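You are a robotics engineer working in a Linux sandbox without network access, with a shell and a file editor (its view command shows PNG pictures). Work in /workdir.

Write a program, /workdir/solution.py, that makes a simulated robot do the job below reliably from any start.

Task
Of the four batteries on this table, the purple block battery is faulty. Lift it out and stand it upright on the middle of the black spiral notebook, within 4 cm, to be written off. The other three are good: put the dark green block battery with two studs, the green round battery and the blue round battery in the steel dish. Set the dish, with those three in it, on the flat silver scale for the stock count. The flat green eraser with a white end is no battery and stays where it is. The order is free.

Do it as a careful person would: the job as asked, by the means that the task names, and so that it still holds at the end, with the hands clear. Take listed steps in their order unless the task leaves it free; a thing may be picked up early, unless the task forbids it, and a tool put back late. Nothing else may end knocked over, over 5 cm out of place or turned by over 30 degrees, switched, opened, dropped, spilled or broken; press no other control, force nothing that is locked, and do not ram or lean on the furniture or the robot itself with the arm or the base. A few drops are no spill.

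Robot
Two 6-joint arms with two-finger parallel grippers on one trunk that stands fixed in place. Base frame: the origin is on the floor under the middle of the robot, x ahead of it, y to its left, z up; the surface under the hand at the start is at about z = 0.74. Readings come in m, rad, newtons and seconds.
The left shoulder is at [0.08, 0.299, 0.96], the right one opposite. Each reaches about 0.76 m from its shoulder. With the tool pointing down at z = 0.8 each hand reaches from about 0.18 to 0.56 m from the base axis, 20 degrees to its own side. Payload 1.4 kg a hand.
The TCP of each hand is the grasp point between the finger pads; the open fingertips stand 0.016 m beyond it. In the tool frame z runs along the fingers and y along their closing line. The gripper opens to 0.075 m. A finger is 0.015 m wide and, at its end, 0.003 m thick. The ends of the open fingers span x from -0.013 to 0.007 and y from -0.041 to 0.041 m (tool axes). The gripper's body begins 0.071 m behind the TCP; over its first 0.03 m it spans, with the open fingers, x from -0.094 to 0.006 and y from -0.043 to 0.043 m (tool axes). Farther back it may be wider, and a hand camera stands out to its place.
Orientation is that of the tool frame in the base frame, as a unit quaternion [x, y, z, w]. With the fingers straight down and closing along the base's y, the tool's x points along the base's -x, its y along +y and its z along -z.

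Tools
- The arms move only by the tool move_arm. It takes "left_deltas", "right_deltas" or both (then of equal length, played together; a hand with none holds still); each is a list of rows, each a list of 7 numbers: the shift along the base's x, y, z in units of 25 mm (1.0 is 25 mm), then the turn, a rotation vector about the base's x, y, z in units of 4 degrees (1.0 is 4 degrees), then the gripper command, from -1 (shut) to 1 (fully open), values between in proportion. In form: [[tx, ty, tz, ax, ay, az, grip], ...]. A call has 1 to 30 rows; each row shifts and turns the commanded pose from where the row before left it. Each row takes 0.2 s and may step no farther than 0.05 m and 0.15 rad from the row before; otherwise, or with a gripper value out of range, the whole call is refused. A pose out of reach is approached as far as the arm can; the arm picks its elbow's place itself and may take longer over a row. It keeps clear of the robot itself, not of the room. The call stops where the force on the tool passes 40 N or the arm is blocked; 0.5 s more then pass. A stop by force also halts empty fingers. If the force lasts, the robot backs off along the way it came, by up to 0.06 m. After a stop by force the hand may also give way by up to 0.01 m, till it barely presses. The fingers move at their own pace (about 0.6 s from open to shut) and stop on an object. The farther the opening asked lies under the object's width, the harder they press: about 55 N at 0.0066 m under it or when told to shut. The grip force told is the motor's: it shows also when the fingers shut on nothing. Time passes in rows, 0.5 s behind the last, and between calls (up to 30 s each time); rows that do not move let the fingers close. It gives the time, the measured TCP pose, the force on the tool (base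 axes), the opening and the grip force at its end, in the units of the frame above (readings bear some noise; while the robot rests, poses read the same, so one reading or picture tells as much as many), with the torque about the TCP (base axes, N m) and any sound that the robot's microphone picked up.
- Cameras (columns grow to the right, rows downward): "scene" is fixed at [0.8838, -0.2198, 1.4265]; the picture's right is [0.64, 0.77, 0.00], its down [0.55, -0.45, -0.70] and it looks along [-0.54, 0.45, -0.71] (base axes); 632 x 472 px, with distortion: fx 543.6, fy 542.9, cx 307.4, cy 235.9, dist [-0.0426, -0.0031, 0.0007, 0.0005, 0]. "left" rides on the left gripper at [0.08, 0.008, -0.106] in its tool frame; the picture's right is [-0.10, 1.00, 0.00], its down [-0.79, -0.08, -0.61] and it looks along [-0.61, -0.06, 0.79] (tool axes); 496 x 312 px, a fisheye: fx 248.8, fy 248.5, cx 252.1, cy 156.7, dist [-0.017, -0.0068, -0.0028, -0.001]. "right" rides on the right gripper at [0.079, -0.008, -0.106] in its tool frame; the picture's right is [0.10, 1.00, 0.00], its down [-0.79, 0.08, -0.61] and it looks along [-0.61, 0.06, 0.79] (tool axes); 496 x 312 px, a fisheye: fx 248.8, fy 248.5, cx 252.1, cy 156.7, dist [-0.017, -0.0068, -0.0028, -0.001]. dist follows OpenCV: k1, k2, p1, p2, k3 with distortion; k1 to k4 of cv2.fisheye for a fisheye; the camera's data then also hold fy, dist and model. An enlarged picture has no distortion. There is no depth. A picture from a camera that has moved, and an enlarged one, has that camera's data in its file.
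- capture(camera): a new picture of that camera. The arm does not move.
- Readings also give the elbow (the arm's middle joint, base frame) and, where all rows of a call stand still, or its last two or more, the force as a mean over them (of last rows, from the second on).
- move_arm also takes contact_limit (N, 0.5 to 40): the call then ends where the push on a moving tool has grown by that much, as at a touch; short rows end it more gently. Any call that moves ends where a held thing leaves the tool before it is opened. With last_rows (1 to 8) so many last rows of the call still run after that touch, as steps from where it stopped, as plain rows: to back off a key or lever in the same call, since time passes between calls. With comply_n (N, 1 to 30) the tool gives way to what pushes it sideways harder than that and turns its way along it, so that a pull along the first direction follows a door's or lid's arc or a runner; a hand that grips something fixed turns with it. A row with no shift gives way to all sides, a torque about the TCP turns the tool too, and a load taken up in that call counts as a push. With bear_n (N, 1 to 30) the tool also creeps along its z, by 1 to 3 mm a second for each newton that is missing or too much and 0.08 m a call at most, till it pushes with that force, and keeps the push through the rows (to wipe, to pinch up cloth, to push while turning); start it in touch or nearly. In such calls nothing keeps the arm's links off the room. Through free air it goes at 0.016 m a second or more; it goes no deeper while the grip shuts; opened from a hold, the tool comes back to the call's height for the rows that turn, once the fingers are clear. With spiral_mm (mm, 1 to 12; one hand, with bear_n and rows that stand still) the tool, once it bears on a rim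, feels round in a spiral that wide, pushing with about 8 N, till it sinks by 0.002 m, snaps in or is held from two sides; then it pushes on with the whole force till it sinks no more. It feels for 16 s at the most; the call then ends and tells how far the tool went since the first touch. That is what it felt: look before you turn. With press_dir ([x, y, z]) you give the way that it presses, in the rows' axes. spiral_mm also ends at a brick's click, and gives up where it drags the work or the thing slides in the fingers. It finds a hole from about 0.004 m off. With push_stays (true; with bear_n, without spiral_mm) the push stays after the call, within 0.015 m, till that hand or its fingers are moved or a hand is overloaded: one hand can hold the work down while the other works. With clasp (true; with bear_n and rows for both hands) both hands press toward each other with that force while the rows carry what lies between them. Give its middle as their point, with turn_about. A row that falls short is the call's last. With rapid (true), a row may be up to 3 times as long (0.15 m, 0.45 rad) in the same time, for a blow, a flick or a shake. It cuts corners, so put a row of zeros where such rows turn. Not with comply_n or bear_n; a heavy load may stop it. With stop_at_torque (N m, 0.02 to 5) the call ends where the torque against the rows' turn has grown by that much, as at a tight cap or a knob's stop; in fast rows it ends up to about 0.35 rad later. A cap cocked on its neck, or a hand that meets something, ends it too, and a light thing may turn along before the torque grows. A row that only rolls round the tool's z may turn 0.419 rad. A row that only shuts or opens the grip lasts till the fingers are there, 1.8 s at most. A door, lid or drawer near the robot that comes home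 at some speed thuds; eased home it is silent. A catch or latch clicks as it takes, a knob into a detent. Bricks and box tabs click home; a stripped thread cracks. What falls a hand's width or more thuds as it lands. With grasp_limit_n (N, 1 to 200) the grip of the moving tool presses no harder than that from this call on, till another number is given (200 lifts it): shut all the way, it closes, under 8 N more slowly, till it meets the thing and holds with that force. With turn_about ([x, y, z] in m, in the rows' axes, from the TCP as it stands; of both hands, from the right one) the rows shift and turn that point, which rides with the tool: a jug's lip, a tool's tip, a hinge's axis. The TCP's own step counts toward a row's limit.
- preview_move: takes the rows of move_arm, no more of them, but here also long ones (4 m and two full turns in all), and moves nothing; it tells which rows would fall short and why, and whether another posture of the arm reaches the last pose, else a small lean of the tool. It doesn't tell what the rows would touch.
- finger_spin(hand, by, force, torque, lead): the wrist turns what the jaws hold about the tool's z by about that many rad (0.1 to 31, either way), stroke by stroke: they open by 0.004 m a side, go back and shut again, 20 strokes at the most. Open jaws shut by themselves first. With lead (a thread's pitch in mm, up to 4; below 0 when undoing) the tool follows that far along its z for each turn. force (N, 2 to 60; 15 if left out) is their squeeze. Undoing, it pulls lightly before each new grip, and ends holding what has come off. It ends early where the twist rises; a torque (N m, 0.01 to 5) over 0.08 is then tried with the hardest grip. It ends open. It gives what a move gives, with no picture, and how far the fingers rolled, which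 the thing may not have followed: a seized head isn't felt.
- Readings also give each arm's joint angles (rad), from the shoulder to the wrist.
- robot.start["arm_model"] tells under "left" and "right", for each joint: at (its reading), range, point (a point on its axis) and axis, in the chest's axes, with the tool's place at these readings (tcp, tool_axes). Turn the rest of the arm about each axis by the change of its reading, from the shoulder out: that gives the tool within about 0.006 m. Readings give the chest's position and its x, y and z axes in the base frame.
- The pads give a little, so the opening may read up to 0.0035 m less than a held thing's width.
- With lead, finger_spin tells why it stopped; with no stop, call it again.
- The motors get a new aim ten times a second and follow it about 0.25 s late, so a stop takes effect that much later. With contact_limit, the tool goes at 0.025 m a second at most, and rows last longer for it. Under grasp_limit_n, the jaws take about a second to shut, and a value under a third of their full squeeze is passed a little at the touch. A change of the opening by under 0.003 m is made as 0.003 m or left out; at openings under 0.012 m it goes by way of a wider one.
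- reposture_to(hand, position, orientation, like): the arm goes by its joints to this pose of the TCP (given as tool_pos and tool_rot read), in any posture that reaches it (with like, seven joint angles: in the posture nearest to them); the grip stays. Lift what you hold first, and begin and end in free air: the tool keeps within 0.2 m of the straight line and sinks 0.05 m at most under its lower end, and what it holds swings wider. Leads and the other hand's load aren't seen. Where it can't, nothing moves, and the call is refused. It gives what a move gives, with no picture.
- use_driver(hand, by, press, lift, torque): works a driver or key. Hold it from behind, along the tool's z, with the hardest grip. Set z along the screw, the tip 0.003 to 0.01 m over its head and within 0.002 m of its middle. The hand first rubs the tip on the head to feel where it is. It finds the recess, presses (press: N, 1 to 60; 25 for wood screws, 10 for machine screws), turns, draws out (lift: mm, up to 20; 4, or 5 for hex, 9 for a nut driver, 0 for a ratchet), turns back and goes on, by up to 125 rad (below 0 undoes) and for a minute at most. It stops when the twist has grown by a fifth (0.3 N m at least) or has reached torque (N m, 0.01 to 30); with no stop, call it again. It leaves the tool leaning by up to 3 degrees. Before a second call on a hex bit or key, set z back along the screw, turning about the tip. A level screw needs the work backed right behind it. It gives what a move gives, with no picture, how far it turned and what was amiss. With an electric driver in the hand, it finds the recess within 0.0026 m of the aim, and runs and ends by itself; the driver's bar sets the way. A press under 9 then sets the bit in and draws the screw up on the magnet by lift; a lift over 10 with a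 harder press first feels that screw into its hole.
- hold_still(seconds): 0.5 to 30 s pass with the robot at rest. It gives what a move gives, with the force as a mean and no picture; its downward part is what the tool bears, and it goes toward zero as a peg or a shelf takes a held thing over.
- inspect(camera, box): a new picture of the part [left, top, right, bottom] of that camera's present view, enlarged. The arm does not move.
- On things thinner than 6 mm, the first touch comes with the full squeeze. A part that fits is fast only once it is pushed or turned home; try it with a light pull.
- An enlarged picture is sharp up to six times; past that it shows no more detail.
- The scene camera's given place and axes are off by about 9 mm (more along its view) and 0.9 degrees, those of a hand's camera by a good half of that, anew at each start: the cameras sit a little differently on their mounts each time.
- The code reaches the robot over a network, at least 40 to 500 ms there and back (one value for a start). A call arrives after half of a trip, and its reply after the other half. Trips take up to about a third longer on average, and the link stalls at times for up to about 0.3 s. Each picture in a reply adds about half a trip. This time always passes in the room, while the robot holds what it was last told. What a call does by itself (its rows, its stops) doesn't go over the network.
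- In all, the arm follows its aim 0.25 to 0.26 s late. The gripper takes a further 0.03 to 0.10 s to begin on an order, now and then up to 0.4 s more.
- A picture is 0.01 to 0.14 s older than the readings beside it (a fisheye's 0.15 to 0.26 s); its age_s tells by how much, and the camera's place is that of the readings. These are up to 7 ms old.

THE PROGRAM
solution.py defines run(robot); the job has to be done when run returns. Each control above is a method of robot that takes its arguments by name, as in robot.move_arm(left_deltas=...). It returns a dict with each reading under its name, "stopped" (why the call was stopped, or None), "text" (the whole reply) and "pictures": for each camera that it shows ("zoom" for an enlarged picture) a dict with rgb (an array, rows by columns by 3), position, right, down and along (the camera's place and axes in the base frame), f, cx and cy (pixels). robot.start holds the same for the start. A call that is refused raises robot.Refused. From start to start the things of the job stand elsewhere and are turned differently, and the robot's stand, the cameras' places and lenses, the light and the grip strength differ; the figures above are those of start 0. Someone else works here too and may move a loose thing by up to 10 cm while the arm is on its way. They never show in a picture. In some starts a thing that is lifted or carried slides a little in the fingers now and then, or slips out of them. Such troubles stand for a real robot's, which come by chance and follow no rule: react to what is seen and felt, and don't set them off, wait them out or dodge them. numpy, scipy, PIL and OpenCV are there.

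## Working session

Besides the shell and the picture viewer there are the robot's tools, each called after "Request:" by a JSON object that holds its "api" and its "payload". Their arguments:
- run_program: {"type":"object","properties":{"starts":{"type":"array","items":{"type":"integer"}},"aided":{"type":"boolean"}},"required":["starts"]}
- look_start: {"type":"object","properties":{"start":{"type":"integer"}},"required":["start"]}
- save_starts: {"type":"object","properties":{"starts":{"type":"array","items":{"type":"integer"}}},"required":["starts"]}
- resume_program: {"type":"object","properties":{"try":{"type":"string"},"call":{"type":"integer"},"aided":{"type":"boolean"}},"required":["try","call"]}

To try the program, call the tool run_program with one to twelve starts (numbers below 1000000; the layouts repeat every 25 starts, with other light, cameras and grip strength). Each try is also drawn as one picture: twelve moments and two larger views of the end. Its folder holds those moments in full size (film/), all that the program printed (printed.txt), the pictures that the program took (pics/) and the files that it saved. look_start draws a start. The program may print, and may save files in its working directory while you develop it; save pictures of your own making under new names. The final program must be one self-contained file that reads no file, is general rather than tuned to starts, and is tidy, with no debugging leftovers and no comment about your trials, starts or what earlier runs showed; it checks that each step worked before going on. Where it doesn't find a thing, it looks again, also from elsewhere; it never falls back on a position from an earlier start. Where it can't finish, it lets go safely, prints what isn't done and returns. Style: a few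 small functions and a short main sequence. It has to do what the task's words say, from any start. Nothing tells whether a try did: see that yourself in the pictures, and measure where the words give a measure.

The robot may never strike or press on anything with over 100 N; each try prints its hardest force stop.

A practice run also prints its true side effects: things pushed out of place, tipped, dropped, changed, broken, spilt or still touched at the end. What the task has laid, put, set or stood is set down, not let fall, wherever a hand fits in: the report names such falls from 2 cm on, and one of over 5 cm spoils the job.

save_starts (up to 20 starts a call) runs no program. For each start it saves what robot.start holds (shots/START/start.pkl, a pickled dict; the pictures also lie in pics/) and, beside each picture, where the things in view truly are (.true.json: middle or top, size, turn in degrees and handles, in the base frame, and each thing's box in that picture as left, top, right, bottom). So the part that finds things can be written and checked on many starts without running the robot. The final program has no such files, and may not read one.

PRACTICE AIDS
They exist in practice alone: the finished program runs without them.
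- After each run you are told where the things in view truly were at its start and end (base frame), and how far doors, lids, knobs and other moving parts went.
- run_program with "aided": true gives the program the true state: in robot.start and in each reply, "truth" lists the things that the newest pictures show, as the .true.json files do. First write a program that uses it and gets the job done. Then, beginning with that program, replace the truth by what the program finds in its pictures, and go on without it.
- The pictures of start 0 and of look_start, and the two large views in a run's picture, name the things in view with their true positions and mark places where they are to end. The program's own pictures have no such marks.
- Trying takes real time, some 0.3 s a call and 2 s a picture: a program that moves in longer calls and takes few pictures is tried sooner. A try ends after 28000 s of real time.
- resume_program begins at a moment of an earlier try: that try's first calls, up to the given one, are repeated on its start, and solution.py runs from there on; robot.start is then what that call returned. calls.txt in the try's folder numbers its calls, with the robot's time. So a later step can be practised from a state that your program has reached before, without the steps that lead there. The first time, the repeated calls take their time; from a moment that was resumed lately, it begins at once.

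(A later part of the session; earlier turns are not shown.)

```bash
cd /workdir; cat dev/sol.py | sed -n 560,1140p
```

```text
        totals = hold.cost + costs + pose_cost(arms, hold.hand, *hold.at(places, rots),
                                               release_gap(thing, hold.width), around, floor)
        ranked += [(totals[k], hold, k) for k in np.flatnonzero(totals < TOO_COSTLY)]
        best = min(best, totals.min() + 0.5)
    for total, hold, k in sorted(ranked, key=lambda entry: entry[0]):
        shoulder = arms.shoulder(hold.hand)
        path = way(shoulder, hold.at(thing.pos, thing.rot), hold.at(places[k], rots[k]), 0.04)
        if slack(shoulder, np.maximum(path[0], [-1, -1, TABLE + 0.09]), path[1]).min() > 0:
            yield Plan(hold, Thing(name, places[k], rots[k]), goal, total)


def choose(arms, things, name, hands=HANDS):
    """A plan that takes a thing to its goal or, if that is awkward, to a better place on the table; else None."""
    def all_holds(things, hands):
        return [hold for hand in hands for hold in holds(arms, things, name, hand)]

    goal, options = things[GOAL[name]], all_holds(things, hands)
    best = next(plans(arms, things, name, goal, options), None)
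    for relay in islice(plans(arms, things, name, None, options), 0, 800, 13):
        if best and best.cost < max(AWKWARD, relay.cost + 2):
            break
        later = moved(things, relay.spot)
        for onward in islice(plans(arms, later, name, goal, all_holds(later, HANDS)), 1):
            cost = max(relay.cost, onward.cost) + 2
            best = best if best and best.cost < cost else relay._replace(cost=cost)
    return best


def moved(things, thing):
    """The map with a thing in a new pose; what is in the dish goes along."""
    before, result = things[thing.name], {**things, thing.name: thing}
    spin = thing.rot @ before.rot.T
    for name in contents(things) if thing.name == DISH else []:
        inside = things[name]
        pos = at_level(thing.pos + spin @ (inside.pos - before.pos), thing.surface + inside.pos[2] - inside.bottom)
        result[name] = Thing(name, pos, spin @ inside.rot)
    return result


# ---------------------------------------------------------------- moving

class Arms:
    """Both arms, commanded in the map's frame, which lies by an offset from the frame of each arm's readings."""

    def __init__(self, robot):
        self.robot, self.readings = robot, robot.start
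        self.offset, self.measured = dict.fromkeys(HANDS, np.zeros(3)), set()
        self.opening = dict.fromkeys(HANDS, OPEN)
        self.failures = {hand: [] for hand in HANDS}

    def note_failure(self):
        for hand in HANDS:
            self.failures[hand].append(self.pose(hand))

    def correct(self, hand, error):
        """Shifts a hand's offset; the other one's goes along till it has been measured itself."""
        self.measured.add(hand)
        for other in {hand} | set(HANDS) - self.measured:
            self.offset[other] = self.offset[other] + error

    def pose(self, hand):
        rot = Rotation.from_quat(self.readings[hand + "_tool_rot"]).as_matrix()
        return self.readings[hand + "_tool_pos"] + self.offset[hand], rot

    def height(self, hand):
        return self.pose(hand)[0][2]

    def gap(self, hand):
        return self.readings[hand + "_finger_gap"]

    def shoulder(self, hand):
        x, y, _ = self.robot.start["arm_model"][hand]["point"][0]
        return self.robot.start["chest position"] + self.offset[hand] + [x, y, 0]

    def room_from_trunk(self, hand, points):
        x, y, z = np.moveaxis(points - self.offset[hand], -1, 0)
        return box_distance(np.stack([x, abs(y), z], -1) - TRUNK_CORNER).min(-1)

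    def follow(self, hand, places, rots, **feeling):
        """Goes through the poses, a row each. Only a move that feels its way may be stopped."""
        pos, rot = self.pose(hand)
        spins = Rotation.from_matrix(rots @ np.transpose([rot, *rots[:-1]], (0, 2, 1))).as_rotvec(degrees=True)
        grips = np.full(len(places), 2 * self.opening[hand] / OPEN - 1)
        rows = np.c_[np.diff([pos, *places], axis=0) / 0.025, spins / 4, grips]
        for part in np.array_split(range(len(rows)), (len(rows) + 29) // 30):
            self.readings = self.robot.move_arm(**{hand + "_deltas": rows[part].tolist()}, **feeling)
            if self.readings["stopped"] and not feeling:
                raise Setback(f"the {hand} arm was {self.readings['stopped']}")
            if self.readings["stopped"] or apart(self.pose(hand)[0], places[part[-1]]) > 0.04:
                return

    def head_for(self, hand, pos, rot, step=0.015, **feeling):
        places, rots = way(self.shoulder(hand), self.pose(hand), (pos, rot), step)
        self.follow(hand, places[1:], rots[1:], **feeling)

    def stay(self, hand, rows, **feeling):
        self.follow(hand, *(np.array([part] * rows) for part in self.pose(hand)), **feeling)

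    def set_fingers(self, hand, opening):
        self.opening[hand] = opening
        self.stay(hand, 2)

    def hover(self, hand, pos, rot, within):
        """Goes to a pose nearby, or stays above it, and makes up for what the soft joints fall short."""
        for attempt in range(5):
            if attempt and apart(self.pose(hand)[0], pos) < within and self.height(hand) > pos[2] - 0.006:
                break
            self.head_for(hand, at_level(pos, max(pos[2], self.height(hand))), rot)

    def rise(self, hand, height):
        """Goes straight up, by small steps at first, since a load bends the arm before it comes along."""
        pos, rot = self.pose(hand)
        for step in (0.025, 0.03, 0.1, 0.1, 0.1):
            if self.height(hand) < height - 0.008:
                self.head_for(hand, at_level(pos, min(height, self.height(hand) + step)), rot)

    def lower(self, hand, pos, rot):
        """Sinks gently to a pose, making up for its drift stage by stage, unless something is in the way."""
        for _ in range(3 + int((self.height(hand) - pos[2]) / 0.02)):
            if self.height(hand) < pos[2] + 0.004 or self.readings[hand + "_force"][2] > 6:
                break
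            self.head_for(hand, at_level(pos, max(pos[2], self.height(hand) - 0.028)), rot, 0.005, contact_limit=12)

    def touch(self, hand, lowest):
        """Creeps down till the hand, or what it holds, bears on something, and then eases the push."""
        before = np.inf
        while lowest < self.height(hand) < before - 0.003:
            before = self.height(hand)
            self.stay(hand, 12, bear_n=4, press_dir=[0, 0, -1])
        self.stay(hand, 12, bear_n=1, press_dir=[0, 0, -1])

    def route(self, hand, pos, rot, things, load):
        """Poses that lead up and across to above a pose, just high enough to clear the things and the trunk."""
        shape = hand_shape(max(self.opening[hand], self.gap(hand)))
        shape, step, least = (shape, 0.04, 0.085) if load is None else (np.vstack([shape, load]), 0.018, 0.055)
        clearance = 0.025 + (0.005 if load is None else 0.12 * np.ptp(load, axis=0).max())
        places, rots = way(self.shoulder(hand), self.pose(hand), (pos, rot), step)
        lifts = np.arange(0, 0.2, 0.004)
        points = placed(shape, places + lifts[:, None, None] * UP, rots)
        free = np.minimum(room(things, points, hollow=False), self.room_from_trunk(hand, points))
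        clear = (points[..., 2].min(-1) > TABLE + least) & (free > clearance)
        steps = abs(np.subtract.outer(*[np.arange(len(places))] * 2))
        places[:, 2] = np.max(places[:, 2] + lifts[clear.argmax(0)] - 0.6 * step * np.maximum(steps - 1, 0), 1)
        return places, rots

    def travel(self, hand, pos, rot, things, load=None):
        """Goes to above a pose, and tells where that is. load: the points of what it holds, in the tool's axes."""
        for _ in range(4):
            places, rots = self.route(hand, pos, rot, things, load)
            self.rise(hand, places[0, 2])
            places[0] = (self.pose(hand)[0] + places[1]) / 2  # straight up may be out of reach
            self.follow(hand, places, rots)
            if apart(self.pose(hand)[0], pos) < 0.04 and (self.pose(hand)[1] * rot).sum() > 2.9:
                return places[-1]
        raise Setback(f"the {hand} arm does not get to where it was sent")

    def park(self, things, but=None):
        """Swings both hands aside, out of the scene camera's sight lines."""
        for hand, heading in zip(HANDS, (1.65, -1.65)):
            pos, rot = self.shoulder(hand) + turn(UP, heading) @ [0.26, 0, -0.02], turn(UP, heading) @ DOWN
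            if hand != but and norm(self.pose(hand)[0] - pos) > 0.08:
                with suppress(Setback):
                    self.travel(hand, pos, rot, things)


# ---------------------------------------------------------------- finding

BIG = (NOTEBOOK, SCALE, DISH)
NEARBY = (0.12, 0.12)  # how far from its place in the map a thing is looked for
GIVE = {"scene": (0.001, 0.002), **dict.fromkeys(HANDS, (0.0025, 0.035))}  # a camera's doubt in height and tilt


def refind(view, hand, thing):
    """A big thing near its place in the map, in a hand's picture. The dish's rim also tells the camera's height."""
    give = (0.008, 0.05) if thing.name == DISH else GIVE[hand]
    return replace(fit_big(view, thing.name, thing.pos, NEARBY, give), rot=thing.rot)


def floor_at(things, point):
    """The height of the topmost surface at a place."""
    return max([TABLE] + [things[name].surface for name in BIG if name in things and things[name].covers(point)])


def resting_place(view, ray, height, things):
    """Where a thing lies whose middle is on a sight line and this high over what bears it."""
    if DISH in things:
        inside = view.at_height(ray, things[DISH].surface + height)
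        if things[DISH].covers(inside):
            return inside
    return view.at_height(ray, floor_at(things, view.at_height(ray, TABLE + 0.01 + height)) + height)


def patches(view, colour):
    """Where over the table the picture shows patches of a colour that are about a battery's size."""
    mask = cv2.morphologyEx(view.mask(colour), cv2.MORPH_CLOSE, np.ones((3, 3)))
    _, _, stats, centres = cv2.connectedComponentsWithStats(mask)
    for area, centre in zip(stats[1:, 4], centres[1:]):
        ray = view.ray(centre)
        place = view.at_height(ray, TABLE + 0.015)
        if ray[2] < 0 and all(abs(place - WORK_MIDDLE)[:2] < WORK_REACH):
            if 4e-5 < area * view.pixel_size(place) ** 2 < 4e-3:
                yield place


def readings_of(view, colour, place, things, camera):
    """How well each small thing of this colour, resting any way, explains the patch at a place."""
    distances, ray = edge_distances(view.mask(colour), 0.003 / view.pixel_size(place)), place - view.origin
    for name in (name for name in COLOUR if COLOUR[name] == colour):
        for rest, yaw in product(resting_turns(name), np.arange(4) * np.pi / 4):
            pos = resting_place(view, ray, abs(rest[2]) @ HALF[name], things)
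            fit = fit_small(view, distances, Thing(name, pos, turn(UP, yaw) @ rest), GIVE[camera])
            yield studs_first(view, fit, things.get(name)) if name in BLOCKS else fit


def is_like(thing, other):
    """Whether a thing is about where, and rests as, it was expected."""
    return other is not None and apart(thing.pos, other.pos) < 0.05 and abs(thing.pos - other.pos)[2] < 0.003


def explains(view, thing, fit):
    """Whether a thing already accounts for the patch of colour to which another one was fitted."""
    sight = view.at_height(fit.pos - view.origin, np.linspace(thing.bottom, thing.top, 12)[:, None])
    return COLOUR[thing.name] == COLOUR[fit.name] and thing.distance(sight, hollow=False).min() < 0.002


class Eyes:
    """The three cameras; all that they find is given in the map's frame."""

    def __init__(self, robot, arms):
        self.robot, self.arms, pictures = robot, arms, robot.start["pictures"]
        self.gains = {camera: white_balance(picture) for camera, picture in pictures.items()}
        self.brightest = {hand: pictures[hand]["rgb"].max(2) for hand in HANDS}
        self.mount = {hand: np.zeros(3) for hand in HANDS}

    def view_of(self, camera, picture):
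        shift = self.arms.offset[camera] + self.arms.pose(camera)[1] @ self.mount[camera] if camera in HANDS else 0
        return View(picture, self.gains[camera], shift)

    def capture(self, camera):
        picture = self.robot.capture(camera=camera)["pictures"][camera]
        if camera in HANDS and self.arms.gap(camera) > OPEN - 0.002:
            self.brightest[camera] = np.maximum(self.brightest[camera], picture["rgb"].max(2))
            stated = View(picture, shift=self.arms.offset[camera])
            error = mount_error(stated, self.brightest[camera], *self.arms.pose(camera))
            self.mount[camera] = self.mount[camera] if error is None else error
        return self.view_of(camera, picture)

    def enlarge(self, camera, view, place, radius):
        half = min(radius / view.pixel_size(place), view.size[1] / 2)
        middle = np.clip(view.project(place), half, view.size - half)
        box = np.r_[middle - half, middle + half].astype(int).tolist()
        return self.view_of(camera, self.robot.inspect(camera=camera, box=box)["pictures"]["zoom"])

    def small_things(self, camera, view, things, near=WORK_MIDDLE, within=1.0):
        """The batteries and the eraser that a picture shows near a place, each told by its enlarged outline."""
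        fits, zooms, found = [], [], {}
        for colour in ("green", "blue", "purple"):
            for place in (place for place in patches(view, colour) if apart(place, near) < within):
                zoom = next((zoom for zoom in zooms if zoom.shows(place, 0.035)), None)
                if zoom is None:
                    zoom = self.enlarge(camera, view, place, 0.06)
                    zooms.append(zoom)
                fits += readings_of(zoom, colour, place, things, camera)
        trust = 0.1 if camera in HANDS else 0  # in what the map says
        for fit in sorted(fits, key=lambda fit: -fit.match - trust * is_like(fit, things.get(fit.name))):
            if fit.match > 0.55 and not any(explains(view, thing, fit) for thing in found.values()):
                found.setdefault(fit.name, fit)
        return found

    def big_things(self, camera, view, known, found):
        """Adds the notebook, the scale and the dish to what is found, as far as a picture shows them."""
        def worth(fit):
            afloat = abs(floor_at(found, fit.pos) - fit.bottom)
            return fit.match + 0.1 * is_like(fit, known.get(fit.name)) - 10 * afloat

        for name in (name for name in BIG if name not in found):
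            fits = [fit_big(view, name, WORK_MIDDLE + UP * HALF[name], WORK_REACH, GIVE[camera])]
            if name in known:
                fits.append(fit_big(view, name, known[name].pos, (0.02, 0.02), GIVE[camera]))
            if name == DISH and SCALE in found:  # a coarse search alone may be drawn to the scale's outline
                on_pan = found[SCALE].middle + UP * HALF[name]
                fits += [fit_big(view, name, on_pan, (0.08, 0.08), GIVE[camera], band) for band in (0.014, 0.003)]
            best = max(fits, key=worth)
            if worth(best) > 0.3:
                found[name] = facing(view, best, known.get(name)) if name == SCALE else best


# ---------------------------------------------------------------- the job

LOOKOUTS = {"left": (0.4, -0.3, -1.0), "right": (1.0, 0.3, -0.4)}  # headings from the shoulder
TRIES = 10


class Bench:
    """The robot at its table, with the map of the things on it."""

    def __init__(self, robot):
        self.arms = Arms(robot)
        self.eyes = Eyes(robot, self.arms)
        self.things = {}
        self.landmarks = []  # the things that the scene camera has placed in the map
        self.held = None
        self.fallen = set()  # things that slipped and are to be taken up once more, wherever they have landed

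    def cameras(self):
        """Gets the cameras ready, one after the other: the scene's, then the hands' from several lookouts."""
        self.arms.park(self.things.values())
        yield "scene"
        for hand in HANDS:
            for heading in LOOKOUTS[hand]:
                self.arms.park(self.things.values(), but=hand)
                self.arms.opening[hand] = OPEN
                pos = self.arms.shoulder(hand) + turn(UP, heading) @ [0.3, 0, 0.02]
                self.arms.travel(hand, pos, turn(UP, heading) @ DOWN, self.things.values())
                yield hand

    def survey(self):
        """Maps the table anew. What was seen in the dish, and is not seen outside, is still behind its wall."""
        found = {}
        for camera in self.cameras():
            view = self.eyes.capture(camera)
            self.eyes.big_things(camera, view, self.things, found)
            small = {name: thing for name, thing in self.things.items() if name not in BIG}
            found = {**self.eyes.small_things(camera, view, {**small, **found}), **found}
            if camera == "scene":
                self.landmarks = list(found)
            if DISH in found and DISH in self.things:
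                carried = moved(self.things, replace(found[DISH], rot=self.things[DISH].rot))
                found.update({name: carried[name] for name in contents(self.things)
                              if name not in found or name in contents(found) and found[name].match < 0.85})
            if all(name in found for name in (*GOAL, *BIG)):
                break
        self.things = found

    def look_around(self, hand, name, mark):
        """The named thing, a landmark and the small things near them, as far as the hand's camera shows them."""
        view = self.eyes.capture(hand)
        seen = self.eyes.small_things(hand, view, self.things, self.things[name].pos, 0.14)
        view.hide(self.hand_outlines(hand))
        seen.update({big: refind(view, hand, self.things[big]) for big in {name, mark.name} & set(BIG)})
        least = {mark.name: 0.45, name: 0.25}
        seen = {thing.name: thing for thing in seen.values() if thing.match > least.get(thing.name, 0.8)}
        if name not in seen:
            raise Setback(f"the {hand} hand's camera does not show the {name}")
        return seen

    def line_up(self, hand, name):
        """Corrects the arm's offset by its view of a landmark; a great surprise is checked by a survey."""
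        mark = self.things[name if name in self.landmarks else GOAL[name]]
        seen = self.look_around(hand, name, mark)
        surprise = (mark.pos - seen.get(mark.name, mark).pos) * LEVEL
        if norm(surprise) > 0.025:
            self.survey()
            unmoved = mark.name in self.things and apart(self.things[mark.name].pos, mark.pos) < 0.01
            if unmoved and norm(self.arms.offset[hand] + surprise) < 0.08:
                self.arms.correct(hand, surprise)
            raise Setback(f"the {mark.name} is {norm(surprise) * 100:.0f} cm from where it was expected")
        self.arms.correct(hand, surprise)
        self.things.update({other: replace(thing, pos=thing.pos + surprise) for other, thing in seen.items()})

    def look_closely(self, hand, name):
        """Corrects the offset once more, by an enlarged picture from just above a battery."""
        thing = self.things[name]
        zoom = self.eyes.enlarge(hand, self.eyes.capture(hand), thing.pos, 0.04)
        distances = edge_distances(zoom.mask(COLOUR[name]), 0.003 / zoom.pixel_size(thing.pos))
        seen = fit_small(zoom, distances, thing, GIVE[hand])
        if seen.match < 0.45 or apart(seen.pos, thing.pos) > 0.025:
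            raise Setback(f"the {name} is not between the fingers")
        self.arms.correct(hand, thing.pos - seen.pos)
        self.things[name] = replace(seen, pos=thing.pos)

    def hand_outlines(self, hand):
        """The points of each finger, of the gripper's body and of a held thing, in the map."""
        shape = hand_shape(self.arms.gap(hand))[:66]
        parts = [np.vstack([half, half * [1, 0, 1] + [0, side * self.arms.gap(hand) / 2, 0]])
                 for side in (-1, 1) for half in [shape[shape[:, 1] * side > 0]]]
        parts += [shape[shape[:, 2] < -0.045]] + ([self.load()] if self.held else [])
        return [placed(part, *self.arms.pose(hand)) for part in parts]

    def load(self):
        """The held thing's points in the tool's axes."""
        name, hold = self.held
        return (body_shape(self.things[name]) - hold.pos) @ hold.rot

    def has_grip(self):
        hold = self.held[1]
        return 0.4 * hold.width < self.arms.gap(hold.hand) < hold.width + 0.004

    def grip_pose(self, name, hold):
        return hold.at(self.things[name].pos, self.things[name].rot)

    def approach(self, name, plan):
        """Brings a hand to above a thing, and plans anew with what it sees from there."""
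        for _ in range(3):
            hand, (pos, rot) = plan.hold.hand, self.grip_pose(name, plan.hold)
            self.arms.opening[hand] = OPEN
            self.arms.travel(hand, pos - 0.1 * rot[:, 2] * LEVEL, rot, self.things.values())
            self.line_up(hand, name)
            plan = choose(self.arms, self.things, name, [hand])
            if plan is None:
                raise Setback(f"from close by there is no safe way to take the {name}")
            new_pos, new_rot = self.grip_pose(name, plan.hold)
            if apart(new_pos, pos) < 0.03 and (new_rot * rot).sum() > 2.9:
                break
        return plan

    def reach_down(self, name, hold):
        """Looks from just above a thing and lowers the fingers round it. Tells how far off they may then be.

        Round a flat thing they go down to the touch. Its height in the map is then set right, for an error in
        that height has put it in the wrong place in the slanting view.
        """
        arms, hand, low = self.arms, hold.hand, is_low(self.things[name])
        above, (pos, rot) = self.things[name].top + 0.032, self.grip_pose(name, hold)
        arms.hover(hand, at_level(pos, above), rot, 0.004)
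        arms.lower(hand, at_level(pos, above), rot)
        (self.line_up if name == DISH else self.look_closely)(hand, name)
        pos, rot = self.grip_pose(name, hold)
        arms.hover(hand, at_level(pos, above - 0.006), rot, 0.002)
        arms.lower(hand, pos + 0.006 * low * UP, rot)
        if not low:
            return arms.height(hand) - pos[2]
        arms.touch(hand, pos[2] - 0.03)
        miss = arms.height(hand) - pos[2] + 0.002
        if abs(miss) < 0.022:  # else they have met something other than the surface under it
            self.things[name] = replace(self.things[name], pos=self.things[name].pos + miss * UP)
        return 2 * abs(miss)

    def grip(self, name, hold):
        """Shuts the fingers on a thing once they are well round it."""
        self.arms.opening[hold.hand] = hold.gap
        for allowed in (0.008, 0.012, 0.02):
            if self.reach_down(name, hold) < allowed:
                self.held = name, hold
                self.arms.set_fingers(hold.hand, 0)
                if self.has_grip():
                    return
                self.release()
                raise Setback(f"the fingers did not close on the {name}")
            self.arms.rise(hold.hand, self.things[name].top + 0.032)
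        raise Setback(f"the fingers do not get down round the {name}")

    def carry(self, spot):
        """Takes the held thing to above a spot."""
        name, hold = self.held
        pos, rot = hold.at(spot.pos, spot.rot)
        above = self.arms.travel(hold.hand, pos, rot, others(self.things, name), self.load())
        self.arms.hover(hold.hand, above, rot, 0.003)
        self.things = moved(self.things, replace(spot, pos=spot.pos + self.arms.pose(hold.hand)[0] - pos))
        if not self.has_grip():
            raise Setback(f"the {name} has slipped from the fingers")

    def aim_battery(self, goal):
        """Finds the goal once more, with the camera of the hand that is above it."""
        name, hold = self.held
        view = self.eyes.capture(hold.hand)
        view.hide(self.hand_outlines(hold.hand))
        seen = refind(view, hold.hand, goal)
        if seen.match < 0.2:
            raise Setback(f"the {hold.hand} hand's camera does not show the {goal.name}")
        self.things = {**moved(self.things, seen), name: self.things[name]}

    def aim_dish(self, goal):
        """Finds the carried dish and the scale under it with the scene camera, since the dish fills the hand's view."""
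        hand, view = self.held[1].hand, self.eyes.capture("scene")
        expected = self.things[DISH].pos - DISH_DROOP * UP
        dish = fit_big(view, DISH, expected, (0.04, 0.04), (0.001, 0.08))
        if dish.match > 0.45:
            self.arms.correct(hand, dish.pos - expected)
        view.hide(self.hand_outlines(hand))
        scale = fit_big(view, SCALE, goal.pos, NEARBY, GIVE["scene"])
        if scale.match > 0.25 and apart(scale.pos, goal.pos) > 0.015:
            self.things[SCALE] = facing(view, scale, goal)

    def aim(self, goal):
        """Looks at the goal once more, and gives the held thing's spot on it."""
        name, hold = self.held
        (self.aim_dish if name == DISH else self.aim_battery)(goal)
        for plan in plans(self.arms, self.things, name, self.things[goal.name], [replace(hold, cost=0)]):
            return plan.spot
        raise Setback(f"there is no room for the {name} on the {goal.name}")

    def set_down(self, spot):
        """Lowers the held thing till it is borne. Tells how much higher than expected that was."""
        hold = self.held[1]
        pos, rot = hold.at(spot.pos, spot.rot)
        self.arms.lower(hold.hand, pos + 0.012 * UP, rot)
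        self.arms.touch(hold.hand, pos[2] - 0.06)
        if spot.name in BLOCKS:  # takes the spring out of the soft joints, which would drive the opened fingers down
            self.arms.head_for(hold.hand, self.arms.pose(hold.hand)[0] + 0.01 * UP, rot)
        self.things = moved(self.things, spot)
        return self.arms.height(hold.hand) - pos[2]

    def release(self):
        (name, hold), self.held = self.held, None
        self.arms.set_fingers(hold.hand, release_gap(self.things[name], max(self.arms.gap(hold.hand), hold.width)))
        self.arms.rise(hold.hand, TABLE + 0.11)

    def look_into_dish(self, hand):
        """Notes from above how the batteries lie in the dish, whose wall may hide them from the scene camera."""
        self.arms.set_fingers(hand, OPEN)
        view = self.eyes.capture(hand)
        self.things.update(self.eyes.small_things(hand, view, self.things, self.things[DISH].pos, 0.1))

    def transfer(self, plan):
        """Takes a thing to its goal, or to a place on the table from where that is easier."""
        name = plan.spot.name
        hold, spot, goal, _ = self.approach(name, plan)
        self.fallen.discard(name)
        self.grip(name, hold)
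        self.carry(spot)
        if goal:
            spot = self.aim(goal)
            self.carry(spot)
        if self.set_down(spot) > 0.02 and name in GOOD and goal:
            raise Setback(f"the {name} has not come down on the dish's floor")
        self.release()
        if name in GOOD and goal:
            self.look_into_dish(hold.hand)

    def let_go(self):
        """Frees the hand after a setback: what it still holds is set down, on the bare table if it can be."""
        if not self.held:
            return
        name, hold = self.held
        if self.has_grip():
            with suppress(Setback, StopIteration):
                spot = next(plans(self.arms, self.things, name, None, [replace(hold, cost=0)])).spot
                self.carry(spot)
                self.set_down(spot)
        lost = not self.has_grip()
        if not lost:
            self.arms.touch(hold.hand, TABLE)
        self.release()
        if lost:
            self.fallen.add(name)
        if lost and name != DISH:
            del self.things[name]


def is_done(things, name):
    if name not in things or GOAL[name] not in things:
        return False
    thing, goal = things[name], things[GOAL[name]]
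    if goal.name == DISH:
        return name in contents(things)
    return thing.rot[2, 2] > 0.9 and apart(thing.pos, goal.middle) < 0.03


def next_plan(bench, tries):
    """A plan for a thing that is not yet in its place: awkward batteries wait for the others, and the dish for all."""
    for group in ((PURPLE, *GOOD), (DISH,)):
        names = [name for name in group if {name, GOAL[name]} <= bench.things.keys()
                 and (name in bench.fallen or not is_done(bench.things, name)) and tries[name] < TRIES]
        options = [plan for plan in (choose(bench.arms, bench.things, name) for name in names) if plan]
        if options:
            return min(options, key=lambda plan: max(plan.cost, 5))
    return None


def run(robot):
    bench, tries = Bench(robot), dict.fromkeys(GOAL, 0)
    for _ in range(len(GOAL) * TRIES):
        try:
            bench.let_go()
            bench.survey()
            plan = next_plan(bench, tries)
            if plan is None:
                break
            tries[plan.spot.name] += 1
            bench.transfer(plan)
        except Exception as setback:  # whatever went wrong, the hand is freed and the table surveyed anew
            print("Setback:", setback)
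            bench.arms.note_failure()
    with suppress(Setback, robot.Refused):
        bench.let_go()
    left = [f"the {name} is not seen on or in the {GOAL[name]}" for name in GOAL if not is_done(bench.things, name)]
    print("Not done: " + "; ".join(left) if left else "The job is done.")
```

```bash
cd /workdir; ls runs/018_start317 runs/018_start317/film; wc runs/018_start317/trace.txt; cat dev/story.sh; cat dev/hook.py
```

```text
runs/018_start317:
calls.txt
film
film.png
log.pkl
pics
printed.txt
solution.py
start.pkl
trace.txt

runs/018_start317/film:
00_0s.png
01_51s.png
02_98s.png
03_163s.png
04_240s.png
05_335s.png
06_442s.png
07_481s.png
08_545s.png
09_587s.png
10_655s.png
11_724s.png
  865 10903 65766 runs/018_start317/trace.txt
#!/bin/bash
# story.sh run word: the map entries, plans and setbacks that concern one thing
awk -v w="$2" '/^SURVEY/{s="SURVEY";next} /seen by/{s=$3;next} /^  #/{c=$1;s=""} /^      [a-z]/&&$0~w{sub(/^ */,"");l=c" "s": "$0} /^(PLAN|LINE UP|CLOSE|GRIPPED|NO PLAN)/&&$0~w||/^(Setback|SET DOWN)/{l=$0} l{gsub(/ battery/,"",l);gsub(/  +/," ",l);sub(/offset.*/,"",l);print l;l=""}' /workdir/runs/$1/trace.txt | sed -E 's/ y \[[^]]*\]//g'


# ================================================================ development hook
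import pickle, time, traceback
_run, LOG = run, []
np.set_printoptions(precision=4, suppress=True, linewidth=200)


_trace, _print = open('trace.txt', 'w'), print


def print(*a):
    _print(*a, file=_trace, flush=True)
    if str(a[0]).startswith(('Setback', 'Not done', 'The job', 'Traceback', 'real time')):
        _print(*a)


def _desc(t):
    tilt = '' if abs(t.rot[2, 2]) > .9 else ' LYING z=%s' % t.rot[:, 2].round(1)
    tilt += ' UPSIDE DOWN' * bool(t.rot[2, 2] < -.5)
    return '%s %s yaw %.0f m %.2f%s' % (t.name, t.pos.round(4), np.degrees(np.arctan2(t.rot[1, 0], t.rot[0, 0])), t.match, tilt)


class _Spy:
    def __init__(s, robot):
        s.r, s.start, s.Refused, s.n = robot, robot.start, robot.Refused, 0

    def __getattr__(s, name):
        def call(**k):
            r = getattr(s.r, name)(**k); s.n += 1
            LOG.append((name, k, {a: b for a, b in r.items() if a != 'pictures'}, {c: {a: b for a, b in p.items() if a != 'rgb'} for c, p in (r.get('pictures') or {}).items()}))
            if name == 'move_arm':
                h = 'left' if 'left_deltas' in k else 'right'; d = np.array(k[h + '_deltas'])
                print('  #%d %s n=%d d=%s g=%.2f %s-> t=%.1f %s F%s gap %.4f %s %s' % (s.n, h[0], len(d), (d[:, :3].sum(0) * 25).round(1), d[-1, 6], k.get('contact_limit', 'B' * ('bear_n' in k)), r['clock'], r[h + '_tool_pos'], r[h + '_force'], r[h + '_finger_gap'], (r['stopped'] or '').replace('the force on the tool changed by as much as was asked; the commanded pose now lies on the row\'s line, as far along as the tool got', 'limit'), 'OUT OF REACH' if 'out of reach' in r['text'] else ''))
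            else:
                print('  #%d %s %s' % (s.n, name, k))
                if name == 'capture' and 'truth' in r:
                    print('      TRUE', '; '.join('%s %s t%s' % (t['name'].split()[0], t['centre'], t.get('tilt')) for t in r['truth'] if 'size' in t and 'centre' in t))
            return r
        return call


def _wrap(cls, name, after):
    f = getattr(cls, name)
    def g(self, *a, **k):
        r = f(self, *a, **k); after(self, r, *a); return r
    setattr(cls, name, g)


def _show(title, things):
    print(title); [print('     ', _desc(t)) for t in things.values()]


_wrap(Bench, 'survey', lambda b, r: _show('SURVEY offset %s' % b.arms.offset, b.things))
_wrap(Bench, 'line_up', lambda b, r, h, n: print('LINE UP', _desc(b.things[n]), 'offset', b.arms.offset[h], 'mount', b.eyes.mount[h]))
_wrap(Bench, 'look_closely', lambda b, r, h, n: print('CLOSE', _desc(b.things[n]), 'offset', b.arms.offset[h]))
_wrap(Bench, 'aim', lambda b, r, g: print('AIM', _desc(b.things[g.name]), 'was', g.pos, '->', _desc(r), 'offset', b.arms.offset[b.held[1].hand], 'held at', b.things[b.held[0]].pos))
_wrap(Bench, 'set_down', lambda b, r, s: print('SET DOWN miss %.4f' % r, 'xy', b.arms.pose(b.held[1].hand)[0] - b.held[1].at(s.pos, s.rot)[0]))
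_wrap(Bench, 'reach_down', lambda b, r, n, h: print('REACHED', n, '%.4f' % r, 'z', b.things[n].pos[2].round(4)))
_wrap(Bench, 'grip', lambda b, r, n, h: print('GRIPPED', n, 'err', b.arms.pose(h.hand)[0] - h.at(b.things[n].pos, b.things[n].rot)[0]))
_wrap(Eyes, 'small_things', lambda e, r, c, *a: _show('  seen by ' + c, r))


def _loud(name):
    f = getattr(Bench, name)
    def g(self, *a):
        try:
            return f(self, *a)
        except Setback:
            raise
        except Exception:
            print(traceback.format_exc()); raise
    setattr(Bench, name, g)


for _n in ('survey', 'transfer', 'let_go'):
    _loud(_n)
_choose = choose


def choose(arms, things, name, hands=HANDS):
    t0 = time.process_time(); plan = _choose(arms, things, name, hands); t = things[name]
    if plan is None:
        print('NO PLAN', name); return None
    hold, spot, goal, cost = plan
    pos, rot = hold.at(t.pos, t.rot); p2, r2 = hold.at(spot.pos, spot.rot)
    print('PLAN', name, hold.hand, 'pos', pos, 'z', rot[:, 2].round(2), 'y', rot[:, 1].round(2), 'gap %.3f' % hold.gap, '->', p2, 'z', r2[:, 2].round(2), 'y', r2[:, 1].round(2), goal and goal.name, 'cost %.1f' % cost, '%.1fs' % (time.process_time() - t0))
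    return plan


def run(robot):
    t0 = time.time()
    if SABOTAGE and isinstance(SABOTAGE[0], list):
        SABOTAGE[:] = SABOTAGE[int(abs(robot.start['right_tool_pos'][1]) * 1e4) % len(SABOTAGE)]
        _print('sabotage', SABOTAGE)
    pickle.dump({**robot.start, 'pictures': {c: {a: b for a, b in p.items() if a != 'rgb'} for c, p in robot.start['pictures'].items()}}, open('start.pkl', 'wb'))
    try:
        _run(_Spy(robot))
    except Exception:
        print(traceback.format_exc())
    print('real time %.0f s, cpu %.0f s' % (time.time() - t0, time.process_time()))
    pickle.dump(LOG, open('log.pkl', 'wb'))


_carry = Bench.carry


def _sabotage(self, spot):
    name, hold = self.held
    _carry(self, spot)
    if name in SABOTAGE:
        SABOTAGE.remove(name)
        pos, rot = self.arms.pose(hold.hand)
        if name in BLOCKS:
            self.arms.head_for(hold.hand, pos, rot @ turn([0, 1, 0], -0.6 if pos[0] * 1e4 % 2 < 1 else 0.5))
        self.arms.set_fingers(hold.hand, 0.05)
        self.arms.set_fingers(hold.hand, 0)
        raise Setback('sabotage ' + name)


Bench.carry = _sabotage
_small = Eyes.small_things


def _blind(self, camera, *a):
    found = _small(self, camera, *a)
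    return {n: t for n, t in found.items() if camera != 'scene' or 'blind ' + n not in SABOTAGE}


Eyes.small_things = _blind
```

```bash
cd /workdir; bash dev/story.sh 018_start317 blue | head -90; grep -n "force on the tool passed" runs/018_start317/trace.txt | cut -c1-200
```

```text
#8 scene: blue round [ 0.2366 -0.226 0.7471] yaw 148 m 0.85
#8 SURVEY: blue round [ 0.2366 -0.226 0.7471] yaw 148 m 0.85
PLAN blue round right pos [ 0.2383 -0.2271 0.7593] z [-0.22 0.14 -0.97] gap 0.046 -> [ 0.5614 -0.0874 0.7733] z [ 0.01 0.26 -0.97] dish cost 5.0 0.1s
SET DOWN miss -0.0027 xy [-0.0026 0.0014 -0.0027]
#46 scene: blue round [ 0.2366 -0.226 0.7471] yaw 148 m 0.85
#46 SURVEY: blue round [ 0.2366 -0.226 0.7471] yaw 148 m 0.85
PLAN blue round right pos [ 0.2383 -0.2271 0.7593] z [-0.22 0.14 -0.97] gap 0.046 -> [ 0.5615 -0.0874 0.7733] z [ 0.01 0.26 -0.97] dish cost 5.2 0.1s
SET DOWN miss 0.0030 xy [0.002 0.0009 0.003 ]
#102 scene: blue round [ 0.2367 -0.226 0.7471] yaw -33 m 0.85
#102 SURVEY: blue round [ 0.2367 -0.226 0.7471] yaw -33 m 0.85
PLAN blue round right pos [ 0.2384 -0.2271 0.7593] z [-0.22 0.14 -0.97] gap 0.046 -> [ 0.359 -0.0982 0.7593] z [ 0.12 -0.23 -0.97] None cost 4.5 0.3s
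#107 right: blue round [ 0.2479 -0.2518 0.7471] yaw 145 m 0.88
#114 scene: blue round [ 0.2368 -0.226 0.7471] yaw 148 m 0.85
#114 SURVEY: blue round [ 0.2368 -0.226 0.7471] yaw 148 m 0.85
Setback: the blue round is 3 cm from where it was expected
#120 scene: blue round [ 0.2366 -0.226 0.7471] yaw 148 m 0.85
#120 SURVEY: blue round [ 0.2366 -0.226 0.7471] yaw 148 m 0.85
PLAN blue round right pos [ 0.2384 -0.2271 0.7593] z [-0.22 0.14 -0.97] gap 0.046 -> [ 0.5796 -0.1169 0.7733] z [ 0.18 -0.19 -0.97] dish cost 5.9 0.2s
#124 right: blue round [ 0.2305 -0.2112 0.7471] yaw 143 m 0.85
SET DOWN miss 0.0132 xy [0.0109 0.0028 0.0132]
Setback: the right arm was stopped in row 2 (right hand): the force on the tool passed its limit at 40 N (the readings are from after the stop); the commanded pose is now the measured one
#161 scene: blue round [ 0.2367 -0.2261 0.7471] yaw 148 m 0.84
#168 SURVEY: blue round [ 0.2367 -0.2261 0.7471] yaw 148 m 0.84
PLAN blue round right pos [ 0.2385 -0.2272 0.7593] z [-0.22 0.14 -0.97] gap 0.046 -> [0.3618 0.0489 0.7593] z [-0.22 0.14 -0.97] None cost 10.9 2.1s
#180 scene: blue round [ 0.2367 -0.2261 0.7471] yaw -33 m 0.85
#180 SURVEY: blue round [ 0.2367 -0.2261 0.7471] yaw -33 m 0.85
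Setback: the notebook is 5 cm from where it was expected
#185 scene: blue round [ 0.2367 -0.226 0.7471] yaw -33 m 0.85
#185 SURVEY: blue round [ 0.2367 -0.226 0.7471] yaw -33 m 0.85
PLAN blue round right pos [ 0.2384 -0.2271 0.7593] z [-0.22 0.14 -0.97] gap 0.046 -> [0.359 0.0018 0.7593] z [ 0.12 -0.23 -0.97] None cost 10.7 2.4s
#189 right: blue round [ 0.2436 -0.2402 0.7471] yaw -35 m 0.88
LINE UP blue round [ 0.2367 -0.226 0.7471] yaw -35 m 0.88 
PLAN blue round right pos [ 0.2384 -0.2272 0.7593] z [-0.21 0.15 -0.97] gap 0.046 -> [0.4091 0.0019 0.7593] z [ 0.11 -0.23 -0.97] None cost 11.2 2.4s
CLOSE blue round [ 0.2367 -0.226 0.7471] yaw -35 m 0.82 
GRIPPED blue round err [-0.004 -0.005 -0.0028]
SET DOWN miss 0.0028 xy [ 0.0035 -0.001 0.0028]
#223 scene: blue round [ 0.4184 -0.0281 0.7471] yaw 119 m 0.65
#223 SURVEY: blue round [ 0.4184 -0.0281 0.7471] yaw 119 m 0.65
PLAN blue round right pos [ 0.4144 -0.0304 0.7591] z [ 0.5 0.28 -0.82] gap 0.075 -> [ 0.6102 -0.0921 0.7731] z [ 0.57 -0.01 -0.82] dish cost 8.9 8.0s
#226 right: blue round [0.4369 0.0092 0.7471] yaw 112 m 0.77
#232 scene: blue round [ 0.4184 -0.0281 0.7471] yaw 119 m 0.65
#232 SURVEY: blue round [ 0.4184 -0.0281 0.7471] yaw 119 m 0.65
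Setback: the blue round is 4 cm from where it was expected
#237 scene: blue round [ 0.4184 -0.0282 0.7471] yaw 119 m 0.66
#237 SURVEY: blue round [ 0.4184 -0.0282 0.7471] yaw 119 m 0.66
PLAN blue round right pos [ 0.4206 -0.0322 0.7591] z [-0.28 0.5 -0.82] gap 0.046 -> [ 0.61 -0.1209 0.7731] z [ 0.41 0.4 -0.82] dish cost 9.9 6.2s
#241 right: blue round [ 0.3911 -0.0518 0.7471] yaw 117 m 0.57
#248 scene: blue round [ 0.4184 -0.0281 0.7471] yaw 119 m 0.65
#248 SURVEY: blue round [ 0.4184 -0.0281 0.7471] yaw 119 m 0.65
Setback: the blue round is 4 cm from where it was expected
#253 scene: blue round [ 0.4184 -0.0281 0.7471] yaw 119 m 0.65
#253 SURVEY: blue round [ 0.4184 -0.0281 0.7471] yaw 119 m 0.65
PLAN blue round right pos [ 0.4144 -0.0303 0.7591] z [ 0.5 0.28 -0.82] gap 0.075 -> [ 0.6103 -0.092 0.7731] z [ 0.57 -0.01 -0.82] dish cost 8.9 8.5s
#256 right: blue round [ 0.4443 -0.0067 0.7471] yaw 111 m 0.78
#262 scene: blue round [ 0.4184 -0.0281 0.7471] yaw 119 m 0.65
#262 SURVEY: blue round [ 0.4184 -0.0281 0.7471] yaw 119 m 0.65
Setback: the blue round is 3 cm from where it was expected
#267 scene: blue round [ 0.4184 -0.0281 0.7471] yaw 119 m 0.65
#267 SURVEY: blue round [ 0.4184 -0.0281 0.7471] yaw 119 m 0.65
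PLAN blue round right pos [ 0.4206 -0.0322 0.7591] z [-0.28 0.5 -0.82] gap 0.046 -> [ 0.6099 -0.1207 0.7731] z [ 0.41 0.4 -0.82] dish cost 9.7 6.5s
#271 right: blue round [ 0.3919 -0.0486 0.7471] yaw 117 m 0.58
#278 scene: blue round [ 0.4184 -0.0281 0.7471] yaw 119 m 0.65
#278 SURVEY: blue round [ 0.4184 -0.0281 0.7471] yaw 119 m 0.65
Setback: the blue round is 3 cm from where it was expected
#283 scene: blue round [ 0.4184 -0.0281 0.7471] yaw 119 m 0.65
#283 SURVEY: blue round [ 0.4184 -0.0281 0.7471] yaw 119 m 0.65
PLAN blue round right pos [ 0.4144 -0.0303 0.7591] z [ 0.5 0.28 -0.82] gap 0.075 -> [ 0.6103 -0.0919 0.7731] z [ 0.57 -0.01 -0.82] dish cost 8.9 8.8s
#286 right: blue round [ 0.4444 -0.009 0.7471] yaw 111 m 0.78
#292 scene: blue round [ 0.4184 -0.0281 0.7471] yaw 119 m 0.65
#292 SURVEY: blue round [ 0.4184 -0.0281 0.7471] yaw 119 m 0.65
Setback: the blue round is 3 cm from where it was expected
#297 scene: blue round [ 0.4184 -0.0281 0.7471] yaw 119 m 0.66
#297 SURVEY: blue round [ 0.4184 -0.0281 0.7471] yaw 119 m 0.66
PLAN blue round right pos [ 0.4206 -0.0322 0.7591] z [-0.28 0.5 -0.82] gap 0.046 -> [ 0.6099 -0.1208 0.7731] z [ 0.41 0.4 -0.82] dish cost 9.7 7.1s
#301 right: blue round [ 0.3933 -0.0489 0.7471] yaw 117 m 0.57
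#308 scene: blue round [ 0.4184 -0.0281 0.7471] yaw 119 m 0.66
#308 SURVEY: blue round [ 0.4184 -0.0281 0.7471] yaw 119 m 0.66
Setback: the blue round is 3 cm from where it was expected
#313 scene: blue round [ 0.4184 -0.0282 0.7471] yaw 119 m 0.66
#313 SURVEY: blue round [ 0.4184 -0.0282 0.7471] yaw 119 m 0.66
PLAN blue round right pos [ 0.4144 -0.0304 0.7591] z [ 0.5 0.28 -0.82] gap 0.075 -> [ 0.6103 -0.0921 0.7731] z [ 0.57 -0.01 -0.82] dish cost 8.8 7.8s
#316 right: blue round [ 0.4442 -0.008 0.7471] yaw 111 m 0.79
#322 scene: blue round [ 0.4184 -0.0281 0.7471] yaw 119 m 0.65
#322 SURVEY: blue round [ 0.4184 -0.0281 0.7471] yaw 119 m 0.65
Setback: the blue round is 3 cm from where it was expected
#327 scene: blue round [ 0.4184 -0.0281 0.7471] yaw 119 m 0.66
#327 SURVEY: blue round [ 0.4184 -0.0281 0.7471] yaw 119 m 0.66
PLAN blue round right pos [ 0.4206 -0.0322 0.7591] z [-0.28 0.5 -0.82] gap 0.046 -> [ 0.61 -0.1209 0.7731] z [ 0.41 0.4 -0.82] dish cost 9.7 6.7s
#331 right: blue round [ 0.3926 -0.0486 0.7471] yaw 117 m 0.56
#338 scene: blue round [ 0.4184 -0.0282 0.7471] yaw -61 m 0.65
280:  #156 r n=2 d=[0. 0. 0.] g=1.00 -> t=256.8 [0.5869, -0.0865, 0.8143] F[9.2, 5.9, -2.1] gap 0.0749 stopped in row 2 (right hand): the force on the tool passed its limit at 40 N (the readings are f
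281:Setback: the right arm was stopped in row 2 (right hand): the force on the tool passed its limit at 40 N (the readings are from after the stop); the commanded pose is now the measured one
282:  #157 r n=2 d=[ 0. -0. 25.] g=1.00 -> t=258.7 [0.5929, -0.0822, 0.8269] F[8.4, 5.6, -1.2] gap 0.0749 stopped in row 2 (right hand): the force on the tool passed its limit at 40 N (the readings ar
293:  #164 r n=1 d=[ 2.7 -0.3 12.4] g=1.00 -> t=268.6 [0.588, -0.0842, 0.8178] F[8.3, 6.2, -0.5] gap 0.0749 stopped in row 1 (right hand): the force on the tool passed its limit at 40 N (the readings 
```

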